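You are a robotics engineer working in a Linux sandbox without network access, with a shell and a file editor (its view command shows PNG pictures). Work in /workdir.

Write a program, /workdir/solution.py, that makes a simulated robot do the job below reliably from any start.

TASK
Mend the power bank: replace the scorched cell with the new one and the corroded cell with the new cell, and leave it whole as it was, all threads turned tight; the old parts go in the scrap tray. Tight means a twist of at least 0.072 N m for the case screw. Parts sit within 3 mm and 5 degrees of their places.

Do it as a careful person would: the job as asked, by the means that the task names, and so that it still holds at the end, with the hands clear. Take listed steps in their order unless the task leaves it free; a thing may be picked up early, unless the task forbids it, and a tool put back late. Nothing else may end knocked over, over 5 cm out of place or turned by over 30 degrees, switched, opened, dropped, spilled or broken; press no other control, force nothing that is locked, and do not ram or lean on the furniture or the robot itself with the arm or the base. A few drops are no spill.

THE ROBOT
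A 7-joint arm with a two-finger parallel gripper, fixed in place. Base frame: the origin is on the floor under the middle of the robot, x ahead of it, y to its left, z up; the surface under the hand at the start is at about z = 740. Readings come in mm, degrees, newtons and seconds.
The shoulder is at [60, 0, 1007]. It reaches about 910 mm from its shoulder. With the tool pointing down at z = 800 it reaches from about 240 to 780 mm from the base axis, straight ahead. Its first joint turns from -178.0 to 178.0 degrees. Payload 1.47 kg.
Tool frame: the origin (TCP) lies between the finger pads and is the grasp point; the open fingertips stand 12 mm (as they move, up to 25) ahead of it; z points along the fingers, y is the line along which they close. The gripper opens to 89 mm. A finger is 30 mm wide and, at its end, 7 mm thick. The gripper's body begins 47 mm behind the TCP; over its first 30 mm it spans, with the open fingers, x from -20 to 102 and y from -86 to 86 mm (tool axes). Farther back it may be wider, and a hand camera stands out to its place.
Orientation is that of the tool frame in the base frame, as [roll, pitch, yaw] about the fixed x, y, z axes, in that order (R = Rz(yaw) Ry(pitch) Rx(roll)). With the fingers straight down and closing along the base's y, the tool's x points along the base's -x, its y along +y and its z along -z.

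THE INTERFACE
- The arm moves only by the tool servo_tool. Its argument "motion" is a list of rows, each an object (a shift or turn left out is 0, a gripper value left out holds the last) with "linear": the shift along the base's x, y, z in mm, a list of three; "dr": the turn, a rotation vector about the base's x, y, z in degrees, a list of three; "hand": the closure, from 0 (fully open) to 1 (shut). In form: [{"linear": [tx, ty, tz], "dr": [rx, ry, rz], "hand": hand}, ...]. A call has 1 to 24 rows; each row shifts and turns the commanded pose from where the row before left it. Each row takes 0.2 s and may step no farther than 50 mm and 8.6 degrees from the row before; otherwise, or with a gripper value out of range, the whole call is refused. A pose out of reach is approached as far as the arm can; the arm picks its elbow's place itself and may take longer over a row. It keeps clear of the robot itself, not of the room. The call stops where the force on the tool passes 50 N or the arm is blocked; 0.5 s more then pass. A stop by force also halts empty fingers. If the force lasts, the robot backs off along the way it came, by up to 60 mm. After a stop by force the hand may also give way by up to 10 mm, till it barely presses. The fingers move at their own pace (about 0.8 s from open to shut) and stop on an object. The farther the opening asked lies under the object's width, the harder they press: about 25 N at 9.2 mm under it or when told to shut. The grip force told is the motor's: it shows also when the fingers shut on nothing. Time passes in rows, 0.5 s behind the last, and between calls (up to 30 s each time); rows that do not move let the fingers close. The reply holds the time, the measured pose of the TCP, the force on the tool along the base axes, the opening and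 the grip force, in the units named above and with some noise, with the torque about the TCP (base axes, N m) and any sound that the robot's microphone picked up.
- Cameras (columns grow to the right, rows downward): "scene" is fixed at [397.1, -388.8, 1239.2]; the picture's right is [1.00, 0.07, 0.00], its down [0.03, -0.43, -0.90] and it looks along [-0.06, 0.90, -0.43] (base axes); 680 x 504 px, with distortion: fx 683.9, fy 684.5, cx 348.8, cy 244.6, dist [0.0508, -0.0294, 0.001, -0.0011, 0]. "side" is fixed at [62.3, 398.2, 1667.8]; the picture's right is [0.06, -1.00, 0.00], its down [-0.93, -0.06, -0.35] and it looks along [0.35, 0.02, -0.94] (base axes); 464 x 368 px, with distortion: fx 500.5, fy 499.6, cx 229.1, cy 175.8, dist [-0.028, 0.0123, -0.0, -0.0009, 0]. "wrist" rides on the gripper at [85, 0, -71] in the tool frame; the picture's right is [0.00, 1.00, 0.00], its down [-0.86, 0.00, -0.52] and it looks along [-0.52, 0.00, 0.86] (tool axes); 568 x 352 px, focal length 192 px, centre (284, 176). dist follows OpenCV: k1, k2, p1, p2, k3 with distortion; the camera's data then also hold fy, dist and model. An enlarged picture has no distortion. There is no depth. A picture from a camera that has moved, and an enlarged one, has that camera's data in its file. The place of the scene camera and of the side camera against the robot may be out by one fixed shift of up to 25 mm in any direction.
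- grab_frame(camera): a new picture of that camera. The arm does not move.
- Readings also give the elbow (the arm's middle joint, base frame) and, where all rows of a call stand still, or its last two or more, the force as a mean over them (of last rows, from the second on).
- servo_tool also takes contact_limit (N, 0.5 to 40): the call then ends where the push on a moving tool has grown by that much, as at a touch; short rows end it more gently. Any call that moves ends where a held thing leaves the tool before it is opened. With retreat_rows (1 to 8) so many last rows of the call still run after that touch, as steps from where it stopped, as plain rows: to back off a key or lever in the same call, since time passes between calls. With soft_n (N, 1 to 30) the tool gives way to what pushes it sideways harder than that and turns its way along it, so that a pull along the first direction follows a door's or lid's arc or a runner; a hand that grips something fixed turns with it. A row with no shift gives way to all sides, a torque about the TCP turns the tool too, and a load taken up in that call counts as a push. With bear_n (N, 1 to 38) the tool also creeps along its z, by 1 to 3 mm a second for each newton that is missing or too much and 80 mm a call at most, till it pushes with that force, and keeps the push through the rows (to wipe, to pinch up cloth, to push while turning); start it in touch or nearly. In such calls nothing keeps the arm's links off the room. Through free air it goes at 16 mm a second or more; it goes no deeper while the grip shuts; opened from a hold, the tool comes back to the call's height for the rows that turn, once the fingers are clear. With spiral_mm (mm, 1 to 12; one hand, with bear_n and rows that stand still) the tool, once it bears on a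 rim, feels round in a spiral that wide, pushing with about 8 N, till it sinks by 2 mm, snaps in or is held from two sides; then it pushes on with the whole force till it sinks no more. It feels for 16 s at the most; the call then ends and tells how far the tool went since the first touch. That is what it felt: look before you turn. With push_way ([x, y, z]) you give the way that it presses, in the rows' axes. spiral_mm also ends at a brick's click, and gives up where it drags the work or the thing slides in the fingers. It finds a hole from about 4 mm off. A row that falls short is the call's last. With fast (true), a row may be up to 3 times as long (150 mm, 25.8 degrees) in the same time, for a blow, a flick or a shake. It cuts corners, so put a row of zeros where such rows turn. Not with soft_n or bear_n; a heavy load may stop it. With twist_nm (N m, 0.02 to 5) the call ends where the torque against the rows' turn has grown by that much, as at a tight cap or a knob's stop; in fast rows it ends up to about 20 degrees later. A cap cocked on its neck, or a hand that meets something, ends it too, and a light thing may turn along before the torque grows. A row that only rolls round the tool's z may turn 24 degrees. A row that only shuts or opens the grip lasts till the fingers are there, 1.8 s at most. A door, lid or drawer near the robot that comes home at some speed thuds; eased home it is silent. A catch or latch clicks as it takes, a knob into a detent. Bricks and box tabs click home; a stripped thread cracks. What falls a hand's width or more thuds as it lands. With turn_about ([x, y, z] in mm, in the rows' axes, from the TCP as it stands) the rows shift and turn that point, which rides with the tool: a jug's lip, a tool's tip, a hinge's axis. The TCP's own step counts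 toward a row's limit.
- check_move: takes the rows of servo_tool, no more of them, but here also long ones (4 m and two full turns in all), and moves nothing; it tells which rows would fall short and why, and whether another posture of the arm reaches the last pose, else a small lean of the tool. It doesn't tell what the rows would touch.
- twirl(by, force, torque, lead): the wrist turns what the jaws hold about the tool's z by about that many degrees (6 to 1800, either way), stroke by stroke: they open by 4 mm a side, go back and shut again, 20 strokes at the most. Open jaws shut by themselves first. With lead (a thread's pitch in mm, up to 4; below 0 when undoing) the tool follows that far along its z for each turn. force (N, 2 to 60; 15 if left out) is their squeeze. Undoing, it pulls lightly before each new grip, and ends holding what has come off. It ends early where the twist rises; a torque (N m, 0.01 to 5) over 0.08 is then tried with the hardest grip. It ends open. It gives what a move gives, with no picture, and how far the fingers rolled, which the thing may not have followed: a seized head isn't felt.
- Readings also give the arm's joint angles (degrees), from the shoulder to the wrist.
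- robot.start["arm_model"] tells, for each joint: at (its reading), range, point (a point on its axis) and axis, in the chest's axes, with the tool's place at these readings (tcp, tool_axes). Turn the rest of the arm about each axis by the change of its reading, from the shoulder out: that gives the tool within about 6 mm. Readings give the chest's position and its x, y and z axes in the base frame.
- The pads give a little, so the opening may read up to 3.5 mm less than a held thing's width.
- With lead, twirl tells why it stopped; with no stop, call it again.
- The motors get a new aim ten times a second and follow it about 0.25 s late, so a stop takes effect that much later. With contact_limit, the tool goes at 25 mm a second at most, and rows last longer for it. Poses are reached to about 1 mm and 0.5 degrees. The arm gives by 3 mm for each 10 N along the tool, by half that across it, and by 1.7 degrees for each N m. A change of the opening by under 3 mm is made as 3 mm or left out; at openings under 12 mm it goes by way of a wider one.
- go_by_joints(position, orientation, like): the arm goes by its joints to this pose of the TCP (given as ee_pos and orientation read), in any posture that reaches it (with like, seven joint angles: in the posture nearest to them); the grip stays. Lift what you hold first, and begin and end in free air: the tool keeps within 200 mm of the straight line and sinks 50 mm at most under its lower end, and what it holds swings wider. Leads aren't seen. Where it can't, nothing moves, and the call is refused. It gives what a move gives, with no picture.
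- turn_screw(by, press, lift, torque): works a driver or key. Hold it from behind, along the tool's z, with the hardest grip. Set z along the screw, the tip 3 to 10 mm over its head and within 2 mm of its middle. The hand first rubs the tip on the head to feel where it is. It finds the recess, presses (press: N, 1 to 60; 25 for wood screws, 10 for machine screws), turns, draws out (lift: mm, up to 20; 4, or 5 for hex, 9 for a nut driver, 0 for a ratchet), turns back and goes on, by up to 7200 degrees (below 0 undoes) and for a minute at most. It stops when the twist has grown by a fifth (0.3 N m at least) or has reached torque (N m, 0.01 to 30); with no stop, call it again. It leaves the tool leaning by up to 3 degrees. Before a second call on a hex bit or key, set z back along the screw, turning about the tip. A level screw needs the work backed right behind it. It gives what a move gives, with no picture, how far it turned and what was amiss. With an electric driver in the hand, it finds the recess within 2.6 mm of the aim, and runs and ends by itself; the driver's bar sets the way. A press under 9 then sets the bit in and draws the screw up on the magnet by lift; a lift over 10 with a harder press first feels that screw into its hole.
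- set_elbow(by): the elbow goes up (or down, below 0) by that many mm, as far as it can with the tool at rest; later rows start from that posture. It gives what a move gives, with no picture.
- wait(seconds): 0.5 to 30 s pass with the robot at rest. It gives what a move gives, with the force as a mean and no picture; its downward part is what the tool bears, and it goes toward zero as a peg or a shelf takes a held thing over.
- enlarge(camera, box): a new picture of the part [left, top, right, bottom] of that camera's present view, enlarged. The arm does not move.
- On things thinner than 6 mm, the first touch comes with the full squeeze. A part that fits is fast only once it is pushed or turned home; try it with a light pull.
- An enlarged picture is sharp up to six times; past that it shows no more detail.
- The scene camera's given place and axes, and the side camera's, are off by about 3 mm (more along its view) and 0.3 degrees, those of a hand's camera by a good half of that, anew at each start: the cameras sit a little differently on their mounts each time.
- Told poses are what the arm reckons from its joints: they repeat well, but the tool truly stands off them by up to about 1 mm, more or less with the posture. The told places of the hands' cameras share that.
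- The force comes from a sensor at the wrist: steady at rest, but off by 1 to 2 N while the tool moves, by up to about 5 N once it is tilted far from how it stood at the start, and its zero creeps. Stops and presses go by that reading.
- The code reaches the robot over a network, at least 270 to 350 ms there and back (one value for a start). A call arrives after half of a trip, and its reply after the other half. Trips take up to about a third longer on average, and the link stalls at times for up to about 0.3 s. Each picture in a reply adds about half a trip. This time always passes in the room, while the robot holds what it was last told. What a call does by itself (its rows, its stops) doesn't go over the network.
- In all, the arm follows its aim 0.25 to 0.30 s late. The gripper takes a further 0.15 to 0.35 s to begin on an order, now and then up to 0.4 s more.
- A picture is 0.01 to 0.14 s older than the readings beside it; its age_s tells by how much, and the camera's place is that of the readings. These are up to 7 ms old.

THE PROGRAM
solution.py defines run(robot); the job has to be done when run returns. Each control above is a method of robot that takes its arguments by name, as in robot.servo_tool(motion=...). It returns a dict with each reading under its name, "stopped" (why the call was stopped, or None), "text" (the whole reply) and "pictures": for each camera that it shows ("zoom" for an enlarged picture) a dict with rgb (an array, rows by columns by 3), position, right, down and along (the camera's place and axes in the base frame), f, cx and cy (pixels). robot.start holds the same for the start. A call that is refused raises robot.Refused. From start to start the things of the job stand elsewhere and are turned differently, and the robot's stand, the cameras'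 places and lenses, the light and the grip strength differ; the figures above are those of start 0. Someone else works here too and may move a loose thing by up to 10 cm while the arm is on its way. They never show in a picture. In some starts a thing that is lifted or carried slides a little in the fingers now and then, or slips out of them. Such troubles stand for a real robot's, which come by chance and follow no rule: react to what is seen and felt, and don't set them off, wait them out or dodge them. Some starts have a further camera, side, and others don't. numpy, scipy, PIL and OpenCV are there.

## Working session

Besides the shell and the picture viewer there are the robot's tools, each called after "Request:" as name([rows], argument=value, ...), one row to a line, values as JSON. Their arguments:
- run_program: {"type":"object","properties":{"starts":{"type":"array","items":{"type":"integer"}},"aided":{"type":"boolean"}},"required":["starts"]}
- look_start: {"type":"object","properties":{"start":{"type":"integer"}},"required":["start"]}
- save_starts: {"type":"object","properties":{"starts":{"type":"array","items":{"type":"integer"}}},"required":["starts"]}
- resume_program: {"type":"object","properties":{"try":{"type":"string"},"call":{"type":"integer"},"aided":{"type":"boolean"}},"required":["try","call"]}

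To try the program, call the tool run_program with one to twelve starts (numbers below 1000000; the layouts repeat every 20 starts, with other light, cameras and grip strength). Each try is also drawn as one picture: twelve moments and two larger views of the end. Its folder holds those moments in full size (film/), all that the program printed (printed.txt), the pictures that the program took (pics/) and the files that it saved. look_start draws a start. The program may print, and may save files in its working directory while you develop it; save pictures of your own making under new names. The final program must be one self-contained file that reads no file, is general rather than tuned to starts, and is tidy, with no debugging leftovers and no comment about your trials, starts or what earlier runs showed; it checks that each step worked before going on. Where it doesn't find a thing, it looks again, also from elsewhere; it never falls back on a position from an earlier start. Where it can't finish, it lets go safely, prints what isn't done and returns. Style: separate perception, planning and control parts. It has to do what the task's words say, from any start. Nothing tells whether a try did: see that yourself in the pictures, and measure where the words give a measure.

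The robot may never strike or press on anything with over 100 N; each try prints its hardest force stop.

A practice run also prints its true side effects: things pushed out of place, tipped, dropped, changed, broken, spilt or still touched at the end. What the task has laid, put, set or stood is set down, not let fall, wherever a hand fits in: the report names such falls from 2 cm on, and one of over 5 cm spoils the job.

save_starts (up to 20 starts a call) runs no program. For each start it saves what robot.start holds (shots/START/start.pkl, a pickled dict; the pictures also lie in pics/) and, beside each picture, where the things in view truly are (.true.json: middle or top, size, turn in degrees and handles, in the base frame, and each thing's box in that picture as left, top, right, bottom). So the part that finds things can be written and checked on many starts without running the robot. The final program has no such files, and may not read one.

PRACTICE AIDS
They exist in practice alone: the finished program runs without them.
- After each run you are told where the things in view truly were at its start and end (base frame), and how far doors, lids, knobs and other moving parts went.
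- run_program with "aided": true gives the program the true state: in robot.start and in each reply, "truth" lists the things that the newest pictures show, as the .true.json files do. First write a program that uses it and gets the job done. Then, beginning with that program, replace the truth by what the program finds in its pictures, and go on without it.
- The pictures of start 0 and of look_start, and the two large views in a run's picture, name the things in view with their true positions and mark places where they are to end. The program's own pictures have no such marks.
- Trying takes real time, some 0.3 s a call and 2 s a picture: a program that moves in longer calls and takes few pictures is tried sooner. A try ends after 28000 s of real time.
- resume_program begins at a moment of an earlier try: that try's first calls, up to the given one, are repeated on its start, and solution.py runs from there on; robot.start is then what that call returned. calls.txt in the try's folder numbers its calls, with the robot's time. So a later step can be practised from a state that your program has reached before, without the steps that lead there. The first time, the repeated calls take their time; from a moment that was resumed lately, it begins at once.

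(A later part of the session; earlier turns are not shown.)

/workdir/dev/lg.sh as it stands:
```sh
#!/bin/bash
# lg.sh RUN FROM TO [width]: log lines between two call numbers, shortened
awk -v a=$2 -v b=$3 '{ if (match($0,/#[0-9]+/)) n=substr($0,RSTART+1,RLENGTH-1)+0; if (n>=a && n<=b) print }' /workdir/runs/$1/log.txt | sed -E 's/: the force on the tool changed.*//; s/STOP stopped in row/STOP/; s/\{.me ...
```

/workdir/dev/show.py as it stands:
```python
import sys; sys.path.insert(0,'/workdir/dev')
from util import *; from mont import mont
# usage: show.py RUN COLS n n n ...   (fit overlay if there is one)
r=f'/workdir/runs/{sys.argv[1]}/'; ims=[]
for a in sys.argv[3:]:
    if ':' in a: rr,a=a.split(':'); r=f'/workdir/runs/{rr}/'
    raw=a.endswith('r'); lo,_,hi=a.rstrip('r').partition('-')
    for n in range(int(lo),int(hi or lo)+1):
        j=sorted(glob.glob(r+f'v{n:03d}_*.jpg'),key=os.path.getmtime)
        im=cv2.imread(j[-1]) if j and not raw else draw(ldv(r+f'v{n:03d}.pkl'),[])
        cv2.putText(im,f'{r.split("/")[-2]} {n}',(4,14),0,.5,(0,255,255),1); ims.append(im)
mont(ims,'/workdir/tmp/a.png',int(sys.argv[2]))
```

```bash
cd /workdir && python3 dev/show.py 038_start60 4 33 34 42 43 113 208 038_start63:140 141 038_start64:23 24 038_start65:177 038_start66:132 038_start67:76 038_start70:62 038_start71:108 223
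```

```text
(no output)
```

View /workdir/tmp/a.png

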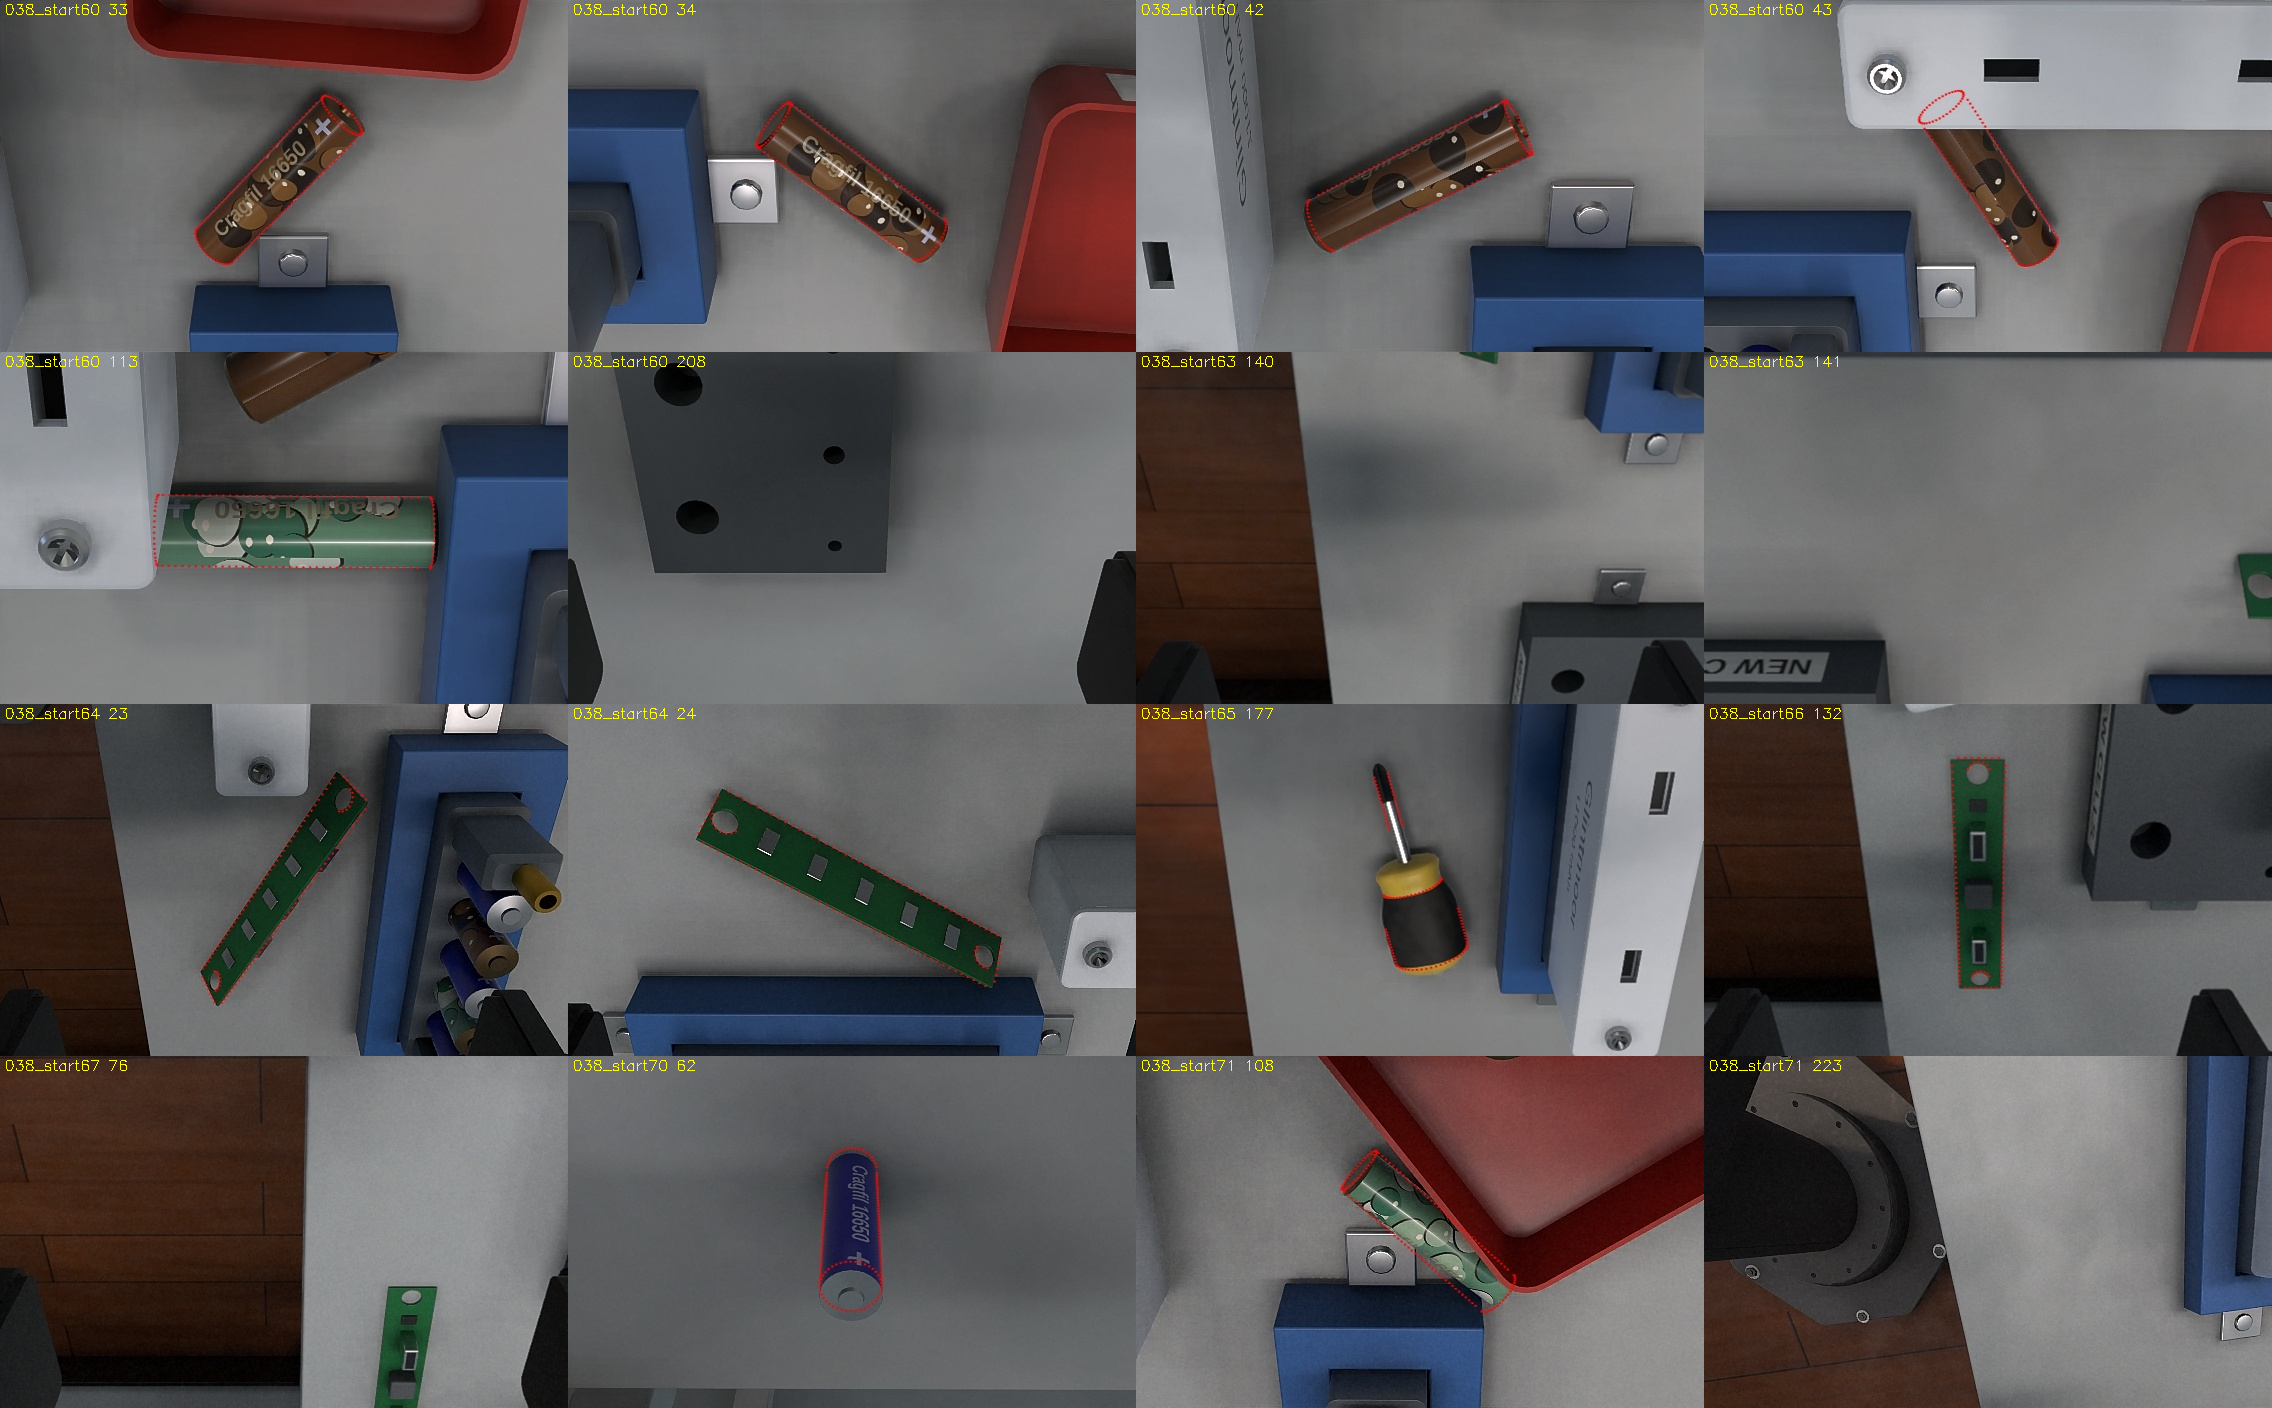

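```bash
cd /workdir && f() { dev/lg.sh $1 $2 $3 175 | grep -v "circle<\|pic v"; echo; }; f 038_start60 217 226; f 038_start66 524 533; f 038_start67 335 360;  f 038_start70 386 440
```

```text
 > spots [(0.99, [-132.0, -8.0, 7.0])]
 > fallen ('[-108.8 -26.96 8.31] y139.2 t[-49.9 40.1]', [280.0, 454.0, 749.0], [-0.76, 0.64, 0.01]) [0.87, 0.87]
#219 493s go<look_at_tray<scrap [-243.03 -62.29 239.8] y89.9 t[-0.1 -0.1] F [-0.1 -0.6 -0.6] Tz 0.0 g 88.4 0.1 
 search find_tray<glance_at_tray<look_at_tray v037 [(0.85, '[-247.02 9.16 24.] y174.1 t[0. 0.]')]
 fit find_tray<glance_at_tray<look_at_tray ['v037'] x [-1.57 -0.96 0.01 0. 0. 1.14] share 1.00
 > find_tray [-245.37 9.95 0.01] y-4.8 t[0. 0.]
 > choose_hold [('hold', array([19.4, 0. , 48.]), 90), '[-108.8 -26.96 8.31] y-40.8 t[-49.9 40.1]', '[-267.2 -22.87 10.] y-65.5 t[4.4 85.6]']
#221 499s go<take<pick [-144.82 3.44 62.4] y-40.0 t[0.3 -0.3] F [0. -0.7 -0.3] Tz 0.0 g 28.1 0.0 
#222 500s take<pick<scrap [-144.96 3.58 62.7] y-40.0 t[0.4 -0.3] F [-0.2 -0.5 -0.5] Tz 0.0 g 28.1 0.1 
#223 503s take<pick<scrap [-145.6 3.93 31.] y-40.0 t[0.4 -0.3] F [-0.1 -0.7 -0.4] Tz 0.01 g 28.1 0.0 
#224 504s take<pick<scrap [-145.24 4.01 27.9] y-40.0 t[0.3 -0.3] F [-0.3 -0.4 -0.6] Tz 0.0 g 28.1 0.1 
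#225 506s open<shut<grasp [-145.24 4.01 28.] y-40.0 t[0.4 -0.3] F [0.2 -0.6 -0.7] Tz 0.0 g 0.0 21.7 
!!! The scorched cell: the fingers shut to 0 mm, not to 16.
#226 508s open<let_go<scrap [-145.24 4.01 28.] y-40.0 t[0.4 -0.3] F [-0.2 -0.8 -0.5] Tz 0.0 g 28.1 0.1 

#524 1269s go<look_at_case<mount [0.4 -60.22 150.4] y89.8 t[-0.1 0.] F [0.4 -1.2 -0.3] Tz 0.01 g 27.5 0.1 
 fit find_case<look_at_case<mount ['v126'] x [-0.34 -0.09 0. -0. -0. -0.06] share 0.60
 > find_case [0.18 -0.54 0.01] y-0.1 t[0. 0.]
 > choose_hold [('hold', array([-0. , -0. , 28.3]), 0), '[319.97 -101.11 0.] y0.0 t[0. -0.]', '[0.18 -0.54 76.01] y-0.1 t[0. 0.]']
#526 1273s go<take<pick [295.51 -98.82 145.6] y173.0 t[0.1 -0.4] F [-0.1 -0.8 0.] Tz 0.02 g 24.8 0.0 {'out of reach, approached as far as the arm can': 'row 12 (row 12: joint 
 fit find_resting<sight<take ['v127'] x [0.19 -0.56 -0. 0. 0. -0.01] share 1.00
 > find_resting [320.5 -101.37 -0.] y-0.0 t[0. -0.]
#528 1274s take<pick<mount [296.14 -98.89 145.8] y173.4 t[-0. -0.4] F [0.1 -0.7 0.] Tz 0.0 g 24.8 0.1 {'out of reach, approached as far as the arm can': 'row 1 (row 1: joint 6
#529 1278s take<pick<mount [312.69 -102.42 86.2] y178.2 t[-0.3 -0.4] F [0.1 -1.3 0.2] Tz 0.02 g 24.8 0.0 {'out of reach, approached as far as the arm can': 'row 14 (row 14: jo
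#530 1280s take<pick<mount [312.27 -101.99 77.5] y178.2 t[-0.3 -0.5] F [0.2 -0.9 -0.3] Tz 0.01 g 24.8 0.0 
#531 1281s take<pick<mount [315.94 -102.7 39.9] y179.4 t[-0.3 -0.1] F [-0.1 -0.5 -0.2] Tz 0.02 g 24.8 0.0 {'out of reach, approached as far as the arm can': 'row 2 (row 2: joi
#532 1283s open<shut<grasp [316.3 -102.91 40.3] y179.3 t[-0.3 -0.1] F [0.1 -1.3 0.4] Tz 0.01 g 0.0 22.4 
!!! The board: the fingers shut to 0 mm, not to 14.
#533 1284s open<let_go<mount [316.3 -102.91 40.3] y179.3 t[-0.3 -0.1] F [0.4 -1. 0.2] Tz 0.01 g 26.0 0.2 

#335 770s scrap<replace [20.77 -31.21 112.5] y-179.8 t[0.1 -0.1] F [0.5 -0.1 -0.3] Tz 0.0 g 22.7 0.0 
DROP corroded cell 5 30 [21.19 -0.21 52.03] y0.2 t[0.1 -0.]
!!! The corroded cell: injected drop.
#336 772s open<let_go<scrap [20.91 -31.07 112.4] y-179.8 t[0.2 0.] F [0.8 0.2 -0.2] Tz 0.01 g 27.7 0.0 
#337 773s rise<let_go<scrap [21.05 -31.63 144.4] y-179.8 t[0.2 0.] F [0.5 -0.2 -0.2] Tz 0.0 g 28.0 0.0 
 > spots [(0.45, [1.0, -169.0, 61.0]), (0.41, [-18.0, -170.0, 30.0]), (0.39, [3.0, -166.0, 6.0])]
 fit find_resting<hunt<scrap ['v072', 'v073', 'v074', 'v075'] x [-0.06 0.61 -0.01 -0. 0. -0.] share 0.81
 > find_resting None
 > spots [(0.31, [21.0, -0.0, 50.0])]
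 > fallen None [0.66, 0.64]

 > spots [(1.0, [418.0, -13.0, 10.0])]
 > fallen ('[395.21 9.59 8.94] y-18.7 t[45.1 -44.9]', [701.0, 96.0, 749.0], [0.71, -0.71, 0.0]) [0.95, 0.95]
!!! The new cell: there is no way to grip it.
#391 917s open<let_go<mount [417.96 32.01 159.7] y90.1 t[0. 0.] F [-0.1 -0.3 -0.4] Tz 0.01 g 88.9 0.0 
#392 919s rise<let_go<mount [417.81 32.01 170.3] y90.1 t[0. 0.] F [-0. -0.3 -0.4] Tz 0.01 g 88.9 0.1 
 > spots [(0.97, [418.0, -13.0, 9.0])]
 > spots [(0.99, [419.0, -13.0, 10.0])]
 > fallen ('[395.15 9.76 9.02] y57.8 t[-45.1 44.9]', [701.0, 96.0, 749.0], [0.71, -0.71, -0.0]) [0.95, 0.94]
#411 970s go<look_at_case<mount [0.62 -60.63 150.2] y90.3 t[0. 0.] F [-0.1 0.4 -0.2] Tz 0.01 g 88.9 0.1 
 fit find_case<look_at_case<mount ['v092'] x [0.1 -0.01 0. -0. 0. -0.09] share 0.58
 > find_case [-0.01 -0.38 0.01] y0.3 t[0. 0.]
 > choose_hold None
 > choose_hold [('hold', array([22.6, 0. , 55.2]), 45), '[395.15 9.76 9.02] y-122.2 t[-45.1 44.9]', '[416.67 -14.64 -0.08] y-90.0 t[0. 0.]']
#413 976s go<take<pick [451.52 -46.59 60.4] y134.9 t[30.2 -29.6] F [-0.6 0.1 -0.4] Tz -0.11 g 28.5 0.1 
#414 977s take<pick<mount [451.59 -46.66 60.7] y134.9 t[30.2 -29.6] F [-0.2 -0.1 -0.5] Tz -0.09 g 28.5 0.1 
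#415 980s take<pick<mount [435.09 -30.91 34.] y135.5 t[30. -30.2] F [-0.2 -0.1 -0.3] Tz -0.09 g 28.5 0.1 
#416 981s take<pick<mount [434.46 -29.28 31.8] y135.5 t[30. -30.2] F [-0.5 -0.4 -0.6] Tz -0.13 g 28.5 0.0 
#417 983s open<shut<grasp [434.67 -29.21 30.9] y135.0 t[30.3 -29.9] F [0. 0. -0.5] Tz -0.08 g 16.0 26.5 
#418 985s rise<take<pick [434.74 -29.14 38.1] y135.0 t[30.3 -29.9] F [-0.6 0. -0.8] Tz -0.12 g 16.0 27.1 
#419 991s set_down<pick<mount [427.38 -32.51 69.7] y41.2 t[-5.5 -4.9] F [0.1 0.3 -1.] Tz 0.02 g 16.0 27.1 
#420 996s set_down<pick<mount [418.39 -35.52 73.5] y-61.3 t[15.3 -29.1] F [-0.6 0. -0.7] Tz -0.07 g 16.0 26.6 
#421 999s set_down<pick<mount [415.7 -36.51 70.1] y-90.0 t[-0.1 -45.1] F [-0.6 0.1 -0.7] Tz -0.02 g 16.0 26.8 
 > held ('[416.44 -15.35 15.2] y-90.0 t[-0.1 0.2]', 'moved 0.8') [0.98, 0.98, 0.98]
#423 1002s lower<set_down<pick [416.69 -36.37 67.2] y-89.9 t[-0.1 -45.] F [-0.6 0.1 -0.9] Tz -0.03 g 16.0 26.7 
#424 1003s lower<set_down<pick [416.55 -36.23 67.2] y-89.9 t[-0. -45.1] F [-0.4 -0.1 -0.9] Tz -0.01 g 16.0 26.7 
#425 1007s feel<lower<set_down [417.25 -36.94 55.3] y-90.0 t[-0.2 -45.1] F [-0.4 0.3 -0.1] Tz -0.01 g 16.0 27.4 STOP 13
#426 1008s open<release<set_down [417.25 -36.94 55.3] y-90.0 t[-0.2 -45.1] F [-0.3 0.1 -0.6] Tz 0.01 g 27.7 0.0 
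#427 1011s release<set_down<pick [416.69 -36.51 113.6] y-89.9 t[-0.1 -45.1] F [-0.6 0. -0.5] Tz -0.02 g 27.7 0.0 
 > spots [(0.82, [418.0, -14.0, 27.0])]
```

```bash
cd /workdir && wc -l src/*.py && cat src/a_geometry.py src/b_vision.py
```

```text
  216 src/a_geometry.py
  316 src/b_vision.py
  384 src/c_finders.py
  255 src/d_planning.py
  169 src/e_control.py
  515 src/f_skills.py
   86 src/g_job.py
 1941 total
"""Mends the power bank: opens it, changes the two bad cells, closes it and tightens its screws.

The file has five parts: geometry, perception, planning, control and the job itself.
Lengths are in mm, angles in degrees, forces in N and torques in N m.
"""
from contextlib import suppress
from functools import cache
from itertools import product

import cv2
import numpy as np
from scipy.ndimage import gaussian_filter1d, map_coordinates, maximum_filter1d
from scipy.spatial.transform import Rotation


class Trouble(Exception):
    """A step that cannot be finished."""


class Setback(Exception):
    """A step that went wrong and can be tried again."""


class Stuck(Trouble):
    """A part that does not come away by a light pull."""


# ======================================================================================================================
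# Geometry
# ======================================================================================================================

UP = np.array([0.0, 0.0, 1.0])


def turn(vector):
    """Rotation matrix of a rotation vector."""
    return Rotation.from_rotvec(np.array(vector, float), degrees=True).as_matrix()


def turn_of(matrix):
    return Rotation.from_matrix(matrix).as_rotvec(degrees=True)


def length(v):
    return float(np.linalg.norm(v))


def unit(v):
    v = np.asarray(v, float)
    return v / np.maximum(np.linalg.norm(v, axis=-1, keepdims=True), 1e-9)


def wrap(angle, period=360.0):
    return (angle + period / 2) % period - period / 2


def bearing(v):
    return float(np.degrees(np.arctan2(v[1], v[0])))


class Pose:
    """A rigid frame: origin p and axes R (columns). Calling it maps points out of the frame."""

    def __init__(self, p=(0, 0, 0), R=None):
        self.p = np.array(p, float)
        self.R = np.eye(3) if R is None else np.array(R, float)

    @staticmethod
    def level(p, yaw):
        return Pose(p, turn([0, 0, yaw]))

    @staticmethod
    def down(p, yaw):
        """The tool with its fingers straight down and its camera towards yaw."""
        return Pose(p, turn([0, 0, yaw]) @ turn([180, 0, 0]))

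    @staticmethod
    def pointing(p, way):
        """The frame with x along this way and y level."""
        return Pose.level(p, bearing(way)).nudged((0, 0, 0), (0, -np.degrees(np.arcsin(unit(way)[2])), 0))

    @staticmethod
    def rod(p, way):
        """The frame with z along this way and y level."""
        return Pose.pointing(p, way).nudged((0, 0, 0), (0, 90, 0))

    def __call__(self, points):
        return np.asarray(points, float) @ self.R.T + self.p

    def __mul__(self, other):
        return Pose(self(other.p), self.R @ other.R)

    def inv(self):
        return Pose(-self.R.T @ self.p, self.R.T)

    def shifted(self, d):
        """Moved along the outer frame's axes."""
        return Pose(self.p + d, self.R)

    def raised(self, dz):
        return self.shifted(dz * UP)

    def at_height(self, z):
        return self.raised(z - self.p[2])

    def nudged(self, shift, spin=(0, 0, 0)):
        """Moved and turned in its own axes."""
        return self * Pose(shift, turn(spin))

    def along(self, yaw):
        """Turned by half a turn round its own z, if that brings it nearer to this yaw."""
        return self if abs(wrap(self.yaw - yaw)) <= 90 else self.nudged((0, 0, 0), (0, 0, 180))

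    def swung(self, spin, about):
        """Turned in the outer frame's axes round a point."""
        R = turn(spin)
        return Pose(about + R @ (self.p - about), R @ self.R)

    @property
    def yaw(self):
        return bearing(self.R[:, 0])

    @property
    def tilt(self):
        """How far z is from the vertical, up or down."""
        return float(np.degrees(np.arccos(min(1.0, abs(self.R[2, 2])))))

    def near(self, other, distance, angle):
        return length(self.p - other.p) <= distance and length(turn_of(self.R @ other.R.T)) <= angle

    def stands(self, within=5.0):
        return self.R[2, 2] > 0 and self.tilt < within


class Box:
    """A block between two corners in a frame."""

    def __init__(self, pose, low, high):
        self.pose, self.low, self.high = pose, np.array(low, float), np.array(high, float)

    @staticmethod
    def upright(pose, half, top, foot=0.0):
        return Box(pose, (-half[0], -half[1], foot), (half[0], half[1], top))

    def skin(self, step=1e3):
        """Points on its faces, no more than step apart: by default its corners."""
        axes = [np.linspace(a, b, int((b - a) / step) + 2) for a, b in zip(self.low, self.high)]
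        points = np.stack(np.meshgrid(*axes), -1).reshape(-1, 3)
        return self.pose(points[((points == self.low) | (points == self.high)).any(1)])

    def hides(self, eye, points):
        into = self.pose.inv()
        start = into(eye)
        way = into(points) - start
        way[np.abs(way) < 1e-9] = 1e-9
        a, b = (self.low - start) / way, (self.high - start) / way
        enter, leave = np.minimum(a, b).max(-1), np.maximum(a, b).min(-1)
        return (enter < leave) & (leave > 0) & (enter < 1 - 0.7 / np.linalg.norm(way, axis=-1))


# The robot.
SHOULDER = np.array([60.0, 0.0, 1007.0])
TABLE = 740.0
WIDEST = 88.9
WRIST_BEHIND, WRIST_ASIDE, STRETCH = 247.0, 76.0, 632.0
CAMERA = Pose((85, 0, -71), np.array([(0, 1, 0), (-0.856, 0, -0.517), (-0.517, 0, 0.856)]).T)

# The power bank, in a frame on the table under its middle: x along it, y away from the robot.
FIXTURE_HALF, FIXTURE_TOP, LUG = (87.5, 33.7), 26.2, (21.0, 12.0, 5.0)
DECK, COVER_TOP = 40.0, 96.0
CASE_HALF = (69.5, 16.0)
POST_HALF, POST_TOP = (7.5, 12.0), 76.0
STANDOFF_TOP, STANDOFF_RADIUS = 92.0, 4.0
SCREWS = (-59.4, 59.4)
SOCKETS = (-42.4, -21.2, 0.0, 21.2, 42.4)
SOCKET_FLOOR = 10.0

# The loose parts, each in a frame at the middle of its underside.
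COVER_HALF, COVER_HEIGHT = (69.45, 15.75), 56.0
PORT, PORT_HALF = 30.0, (6.5, 2.6)
BOARD_HALF, BOARD_THICKNESS, BOARD_HEIGHT, BOARD_HOLE = (66.0, 12.0), 1.6, 15.0, 5.3
COIL_WIDTH = 14.0
CELL_RADIUS, CELL_HEM, CELL_SHOULDER, CELL_LENGTH = 8.0, 1.8, 63.1, 65.0
HEAD_WIDTH, HEAD_HEIGHT, RECESS, PITCH, THREAD = 9.0, 4.0, 2.3, 0.8, 4.85
DRIVER_LENGTH, SHANK_LENGTH, SHANK_RADIUS, HANDLE_WIDTH = 96.0, 43.0, 2.9, 33.0
COLLAR, COLLAR_RADIUS, CAP = 54.0, 13.3, 87.0

# The holder and the tray, each in a frame on the table under its middle.
HOLDER_HALF, HOLDER_TOP, HOLDER_FLOOR = (60.0, 50.0), 30.0, 4.0
CELL_HOLES, DRIVER_HOLE = ((-30, -28), (30, -28)), (0, 28)
TRAY_HALF, TRAY_TOP, TRAY_FLOOR = (65.0, 50.0), 30.0, 2.0


def finger_tip(gap):
    """How far the fingertips stand ahead of the TCP at this opening."""
    return float(np.interp(gap, (0, 9, 24, 40, 55, 70, WIDEST), (24.3, 25.2, 25.2, 24.2, 22.4, 19.0, 12.0)))


def gripper_boxes(tool, gap):
    """Boxes round the fingers, their linkage and the gripper's body."""
    g, tip = gap / 2, finger_tip(gap)
    boxes = [Box(tool, (-30, -53, -85), (30, 53, -46)), Box(tool, (-58, -55, -250), (36, 55, -85))]
    for s in (-1, 1):
        for thickness, back, front in ((7.5, 24, 0), (14, 48, 16), (21, 60, 44), (37, 72, 56), (53, 120, 66)):
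            ys = s * g, s * (g + thickness)
            boxes.append(Box(tool, (-16.5, min(ys), tip - back), (16.5, max(ys), tip - front)))
    return boxes


@cache
def hand_points(gap):
    """Points all over the hand, its camera and the wrist, in the tool's frame."""
    boxes = gripper_boxes(Pose(), gap) + [Box(Pose(), (36, -17, -145), (110, 17, -62))]
    return np.vstack([box.skin(6) for box in boxes] + [Box.upright(Pose(), (70, 70), -190, -310).skin(30)])


# ======================================================================================================================
# Perception: pictures, outlines and the two ways of matching them
# ======================================================================================================================

CUES = {
    'light': (1 / 3, 1 / 3, 1 / 3),
    'dark': (-1 / 3, -1 / 3, -1 / 3),
    'blue': (-1.0, 0.0, 1.0),
    'green': (-0.6, 1.0, -0.4),
    'yellow': (0.6, 0.4, -1.0),
    'red': (1.0, -0.6, -0.4),
    'any': (0.0, 0.0, 0.0),
}


def ramp(value, low, high):
    return np.clip((value - low) / (high - low), 0, 1)


def evidence(rgb, colour):
    """From 0 to 1: how surely white-balanced pixels have this colour."""
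    r, g, b = np.moveaxis(rgb, -1, 0)

    def over(one, other):
        return (one - other) / (one + other + 0.03)

    return {
        'blue': lambda: ramp(over(b, r), 0.15, 0.28),
        'navy': lambda: ramp(over(b, g), 0.1, 0.2) * ramp((r - g) / (np.abs(b - r) + 0.01), -0.27, -0.17),
        'brown': lambda: ramp(over(r, b), 0.1, 0.22),
        'red': lambda: ramp(over(r, g), 0.27, 0.37),
        'dull': lambda: ramp(over(g, 0.85 * b + 0.15 * r), 0.015, 0.04) * ramp(-(r + g + b) / 3, -0.85, -0.65),
        'green': lambda: ramp(over(g, r), 0.03, 0.09) * ramp(over(g, b), 0.02, 0.06),
        'teal': lambda: ramp(over(g, r), 0.07, 0.13) * ramp(over(g, b), -0.09, -0.03),
        'yellow': lambda: ramp(over(g, b), 0.2, 0.32) * ramp(over(g, r), -0.2, -0.14),
        'black': lambda: ramp(-(r + g + b) / 3, -0.6, -0.35),
        'dark': lambda: ramp(-(r + g + b) / 3, -0.9, -0.3) * ramp(-np.abs(over(b, r)), -0.25, -0.15),
    }[colour]()


class Outline:
    """Points on edges, each with its tangent, its outward way and the colour step across it."""

    def __init__(self, points, tangents, outward, cue):
        self.points = np.asarray(points, float).reshape(-1, 3)
        self.tangents, self.outward, self.cue = (
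            np.broadcast_to(np.asarray(a, float), self.points.shape)
            for a in (tangents, outward, CUES[cue] if isinstance(cue, str) else cue))

    def parts(self):
        return self.points, self.tangents, self.outward, self.cue

    def __add__(self, other):
        return Outline(*(np.vstack(pair) for pair in zip(self.parts(), other.parts())))

    def __getitem__(self, keep):
        return Outline(*(a[keep] for a in self.parts()))

    def facing(self, eye, towards=True):
        return self[((self.outward * (eye - self.points)).sum(1) > 0) == towards]


def joined(outlines):
    return Outline(*(np.vstack(parts) for parts in zip(*(outline.parts() for outline in outlines))))


def segment(a, b, outward, cue, step=2.0):
    a, b = np.array(a, float), np.array(b, float)
    n = max(2, int(length(b - a) / step))
    return Outline(a + np.outer((np.arange(n) + 0.5) / n, b - a), unit(b - a), outward, cue)


def rectangle(centre, half, cue, trim=1.0, step=2.0):
    (x, y, z), (a, b) = centre, half
    return joined(segment((x - a + trim, y + s * b, z), (x + a - trim, y + s * b, z), (0, s, 0), cue, step)
                  + segment((x + s * a, y - b + trim, z), (x + s * a, y + b - trim, z), (s, 0, 0), cue, step)
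                  for s in (-1, 1))


def circle(centre, radius, cue, n=24):
    a = np.arange(n) * 2 * np.pi / n
    outward = np.stack([np.cos(a), np.sin(a), 0 * a], 1)
    return Outline(centre + radius * outward, np.cross(UP, outward), outward, cue)


def rings(radius, heights, n=4):
    return np.vstack([circle((0, 0, z), radius, 'any', n).points for z in heights])


def flanks(foot, height, radius, eye, cue, step=2.0):
    """The two sides of an upright cylinder as seen from eye."""
    foot = np.array(foot, float)
    sight = (eye - foot) * [1, 1, 0]
    angle = np.degrees(np.arccos(min(1.0, radius / max(length(sight), 1e-6))))
    ways = [turn([0, 0, s * angle]) @ unit(sight) for s in (-1, 1)]
    return joined(segment(foot + radius * w, foot + radius * w + height * UP, w, cue, step) for w in ways)


def told_camera(picture):
    axes = np.array([picture['right'], picture['down'], picture['along']]).T
    return Pose(picture['position'], Rotation.from_matrix(axes).as_matrix())


class View:
    """A picture, white-balanced so that the bare table is 1, with its camera and the boxes that block its sight."""

    def __init__(self, picture, camera, white=None, boxes=(), tool=None):
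        self.camera, self.boxes, self.tool = camera, list(boxes), tool
        self.f = picture['f']
        self.centre = np.array([picture['cx'], picture['cy']]) - 0.5
        self.k = picture.get('dist', (0, 0))[:2]
        self.raw = np.asarray(picture['rgb'], np.float32)
        if white is None:
            brightness = self.raw.sum(-1)
            white = np.median(self.raw[brightness >= np.percentile(brightness, 65)], axis=0)
        self.rgb = self.raw / np.maximum(white, 1)
        self.size = np.array(self.raw.shape[1::-1])

    def project(self, points, camera=None):
        local = (camera or self.camera).inv()(points)
        flat = local[..., :2] / np.maximum(local[..., 2:], 1e-3)
        r2 = np.minimum((flat ** 2).sum(-1, keepdims=True), 1.0)
        return self.centre + self.f * flat * (1 + self.k[0] * r2 + self.k[1] * r2 ** 2)

    def shows(self, points, boxes=()):
        pixels = self.project(points)
        seen = np.all((pixels > 2) & (pixels < self.size - 3), axis=-1)
        for box in self.boxes + list(boxes):
            seen[seen] = ~box.hides(self.camera.p, points[seen])
        return seen

    def colours(self, pixels, image=None):
        image = self.rgb if image is None else image
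        where = [pixels[..., 1], pixels[..., 0]]
        return np.stack([map_coordinates(image[..., c], where, order=1, mode='nearest') for c in range(3)], -1)

    def from_above(self, centre, radius, step):
        """The level plane through centre as a map: its points, their colours and which of them are in sight."""
        axis = np.arange(-radius, radius + step / 2, step)
        points = np.stack(np.meshgrid(axis, axis, [0.0]), -1)[:, :, 0] + centre
        spread = 0.4 * step * self.f / length(centre - self.camera.p)
        smooth = cv2.GaussianBlur(self.rgb, (0, 0), max(0.5, spread))
        return points, self.colours(self.project(points), smooth), self.shows(points)

    def blobs(self, colour, near, step):
        """The evidence for a colour, with print and gloss filled in and without areas too wide for a loose part."""
        scale = self.f / length(near - self.camera.p)
        small, wide = (np.ones((2 * int(size * scale / 2) + 1,) * 2) for size in (6, 55))
        image = cv2.morphologyEx(evidence(self.rgb, colour).astype(np.float32), cv2.MORPH_CLOSE, small)
        return cv2.GaussianBlur(cv2.morphologyEx(image, cv2.MORPH_TOPHAT, wide), (0, 0), max(0.5, 0.3 * step * scale))

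    def normals(self, pose, outline):
        """Pixels of the outline's points and its outward normals there."""
        pixels = self.project(pose(outline.points))
        along = unit(self.project(pose(outline.points + 0.1 * outline.tangents)) - pixels)
        normal = np.stack([-along[:, 1], along[:, 0]], 1)
        outward = self.project(pose(outline.points + 0.1 * outline.outward)) - pixels
        return pixels, normal * np.where((normal * outward).sum(1) < 0, -1, 1)[:, None]

    def edges(self, pose, outline, reach):
        """The best colour step within reach of each outline point: its pixel, normal, weight and pixels per mm."""
        pixels, normal = self.normals(pose, outline)
        scale = self.f / np.linalg.norm(pose(outline.points) - self.camera.p, axis=1)
        span = np.maximum(reach * scale, 1.5)
        steps = np.arange(-2 * np.ceil(span.max()) - 6, 2 * np.ceil(span.max()) + 7) / 2
        line = pixels[:, None] + steps[None, :, None] * normal[:, None]
        side = np.stack([-normal[:, 1], normal[:, 0]], 1)[:, None]
        profile = sum(self.colours(line + k * side) for k in (-1, 0, 1)) / 3
        slope = -2 * gaussian_filter1d(profile, 1.8, axis=1, order=1, mode='nearest')
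        strength = np.where(outline.cue.any(1)[:, None], (slope * outline.cue[:, None]).sum(-1),
                            np.sqrt((slope ** 2).mean(-1)))
        peak = (strength >= np.roll(strength, 1, 1)) & (strength >= np.roll(strength, -1, 1))
        near = np.clip(1 - 0.6 * (steps / span[:, None]) ** 2, 0, 1) * (np.abs(steps) <= span[:, None])
        merit = np.sqrt(np.maximum(strength, 0)) * near * peak
        best = np.clip(merit.argmax(1), 1, len(steps) - 2)
        before, top, after = (strength[np.arange(len(best)), best + k] for k in (-1, 0, 1))
        offset = steps[best] + 0.25 * np.clip((before - after) / np.minimum(before - 2 * top + after, -1e-9), -1, 1)
        weight = ramp(top, 0.006, 0.026) * (merit.max(1) > 0)
        return pixels + offset[:, None] * normal, normal, weight, scale


def fit(place, sigma, reaches):
    """Fits outlines to the edges in pictures by the parameters x, each of them held to 0 by its sigma.

    place(x) lists (view, camera, pose, outline, boxes that hide it). Returns x and the share of edge points met.
    """
    sigma = np.array(sigma, float)
    x = np.zeros(len(sigma))
    share = 0.0
    for reach in reaches:
        found = {}
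        for k, (view, camera, pose, outline, boxes) in enumerate(place(x)):
            view.camera = camera
            outline = outline[view.shows(pose(outline.points), boxes)]
            if len(outline.points):
                found[k] = (outline.points, *view.edges(pose, outline, reach))
        if sum(len(f[0]) for f in found.values()) < 8:
            return x, 0.0

        def misses(x):
            placed = place(x)
            return np.concatenate([
                ((placed[k][0].project(placed[k][2](points), placed[k][1]) - pixels) * normal).sum(1) / scale
                for k, (points, pixels, normal, _, scale) in found.items()])

        weight = np.concatenate([f[3] for f in found.values()])
        miss = misses(x)
        slope = np.stack([(misses(x + 0.01 * e) - miss) / 0.01 for e in np.eye(len(x))], 1)
        for _ in range(4):
            w = np.sqrt(weight / (1 + (miss / (0.3 * reach)) ** 2)) / 0.4
            x = x - np.linalg.lstsq(np.vstack([slope * w[:, None], np.diag(1 / sigma)]),
                                    np.concatenate([miss * w, x / sigma]), rcond=None)[0]
            miss = misses(x)
        share = float(np.mean((np.abs(miss) < reach) & (weight > 0.2)))
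    return x, share


def fit_pose(views, guess, model, sigma, reaches=(3.0, 1.5, 0.8, 0.6), pivot=None, boxes=()):
    """Refines a thing's pose. model(eye) gives its outline; sigma holds three shifts and three turns of the pivot."""
    outlines = [model(guess.inv()(view.camera.p)) for view in views]
    pivot = pivot or guess
    rest = pivot.inv() * guess

    def pose(x):
        return pivot.nudged(x[:3], x[3:]) * rest

    x, share = fit(lambda x: [(v, v.camera, pose(x), o, boxes) for v, o in zip(views, outlines)], sigma, reaches)
    return pose(x), share


def search(view, centre, radius, colour, pattern, size, step=2.0, yaws=range(0, 180, 3), count=1):
    """The best places, within radius of centre and at its height, for a pattern of one colour: (score, pose) each.

    pattern(x, y) is above 0 where the colour belongs and below 0 where it must not be; size is its radius.
    """
    points, rgb, seen = view.from_above(np.asarray(centre, float), radius + size, step)
    found = (evidence(rgb, colour) * seen).astype(np.float32)
    axis = np.arange(-np.ceil(size / step), np.ceil(size / step) + 1) * step
    x, y = np.meshgrid(axis, axis)
    scores = []
    for yaw in np.radians(yaws):
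        signs = pattern(x * np.cos(yaw) + y * np.sin(yaw), y * np.cos(yaw) - x * np.sin(yaw))
        kernel = (signs > 0) / np.sum(signs > 0) - (signs < 0) / np.sum(signs < 0)
        scores.append(cv2.filter2D(found, -1, kernel.astype(np.float32), borderType=cv2.BORDER_CONSTANT))
    best = np.where(np.linalg.norm(points - centre, axis=-1) <= radius, np.max(scores, 0), -1)
    places = []
    for _ in range(count):
        i, j = np.unravel_index(best.argmax(), best.shape)
        places.append((float(best[i, j]), Pose.level(points[i, j], yaws[int(np.argmax([s[i, j] for s in scores]))])))
        best[np.linalg.norm(points - points[i, j], axis=-1) < size] = -1
    return places


def slab(half, rim, hollow=(0, 0)):
    """The pattern of a rectangle with a bare rim round it, and its radius."""
    def pattern(x, y):
        beyond = np.maximum(np.abs(x) - half[0], np.abs(y) - half[1])
        inside = (beyond <= 0) & ((np.abs(x) >= hollow[0]) | (np.abs(y) >= hollow[1]))
        return 1.0 * inside - ((beyond > 0) & (beyond <= rim))
    return pattern, length(np.add(half, rim))


class Cloud:
    """For each point in the space over the table, from -1 to 1: how well the pictures agree that it has a colour.

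    A picture has no say on what the boxes hide in it, and none for the colour where one of the alike lies behind.
    """

    def __init__(self, views, centre, radius, step, colour, boxes, alike):
        self.low, self.step = np.array([centre[0] - radius, centre[1] - radius, TABLE - 6]), step
        shape = (np.array([2 * radius, 2 * radius, 125]) / step).astype(int)
        self.points = self.low + step * np.indices(shape).reshape(3, -1).T
        found = [map_coordinates(view.blobs(colour, centre, step), view.project(self.points).T[::-1], order=1)
                 for view in views]
        likely = np.sum(found, 0) > 0.8
        points, votes = self.points[likely], np.where(likely, 0.0, -1.0)
        for view, share in zip(views, found):
            vote, eye = (2 * share[likely] - 1) * view.shows(points, boxes), view.camera.p
            for box in alike:
                vote[vote > 0] *= ~box.hides(eye, 3 * points[vote > 0] - 2 * eye)
            votes[likely] += vote / len(views)
        self.votes = votes.reshape(shape)

    def at(self, points):
        return map_coordinates(self.votes, np.moveaxis((points - self.low) / self.step, -1, 0), order=1, cval=-1)

    def match(self, marks, blanks, corners):
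        """Poses over the table that put the marks on the colour and the blanks off it: (score, pose), best first."""
        def merit(p, R):
            on, off, ends = (p[:, None] + (a - middle) @ R.transpose(0, 2, 1) for a in (marks, blanks, corners))
            sunk = np.maximum(TABLE - 3 - ends[..., 2].min(1), 0)
            return self.at(on).mean(1) - np.maximum(self.at(off), 0).mean(1) - 0.02 * sunk

        def jitter(size):
            return random.normal(0, size, (len(p), 3)) * random.random((len(p), 1))

        random, middle, n = np.random.default_rng(0), marks.mean(0), 4000
        weight = np.maximum(self.votes.ravel(), 1e-4) ** 2
        p = self.points[random.choice(len(weight), n, p=weight / weight.sum())]
        R = turn(random.uniform(-180, 180, (n, 1)) * UP) @ turn(jitter(70))
        p = p - np.einsum('nij,nj->ni', R, random.choice(marks, n) - middle)
        score = merit(p, R)
        for size in 0.97 ** np.arange(90):
            keep = np.argsort(-score)[:max(250, int(0.9 * len(score)))]
            p, R, score = p[keep], R[keep], score[keep]
            shifted, swung = p + jitter(8 * size), turn(jitter(20 * size)) @ R
            new = merit(shifted, swung)
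            better = new > score
            p[better], R[better], score[better] = shifted[better], swung[better], new[better]
        found = []
        for k in np.argsort(-score):
            if all(length(p[k] - pose(middle)) > 30 for _, pose in found):
                found.append((float(score[k]), Pose(p[k] - R[k] @ middle, R[k])))
        return found
```

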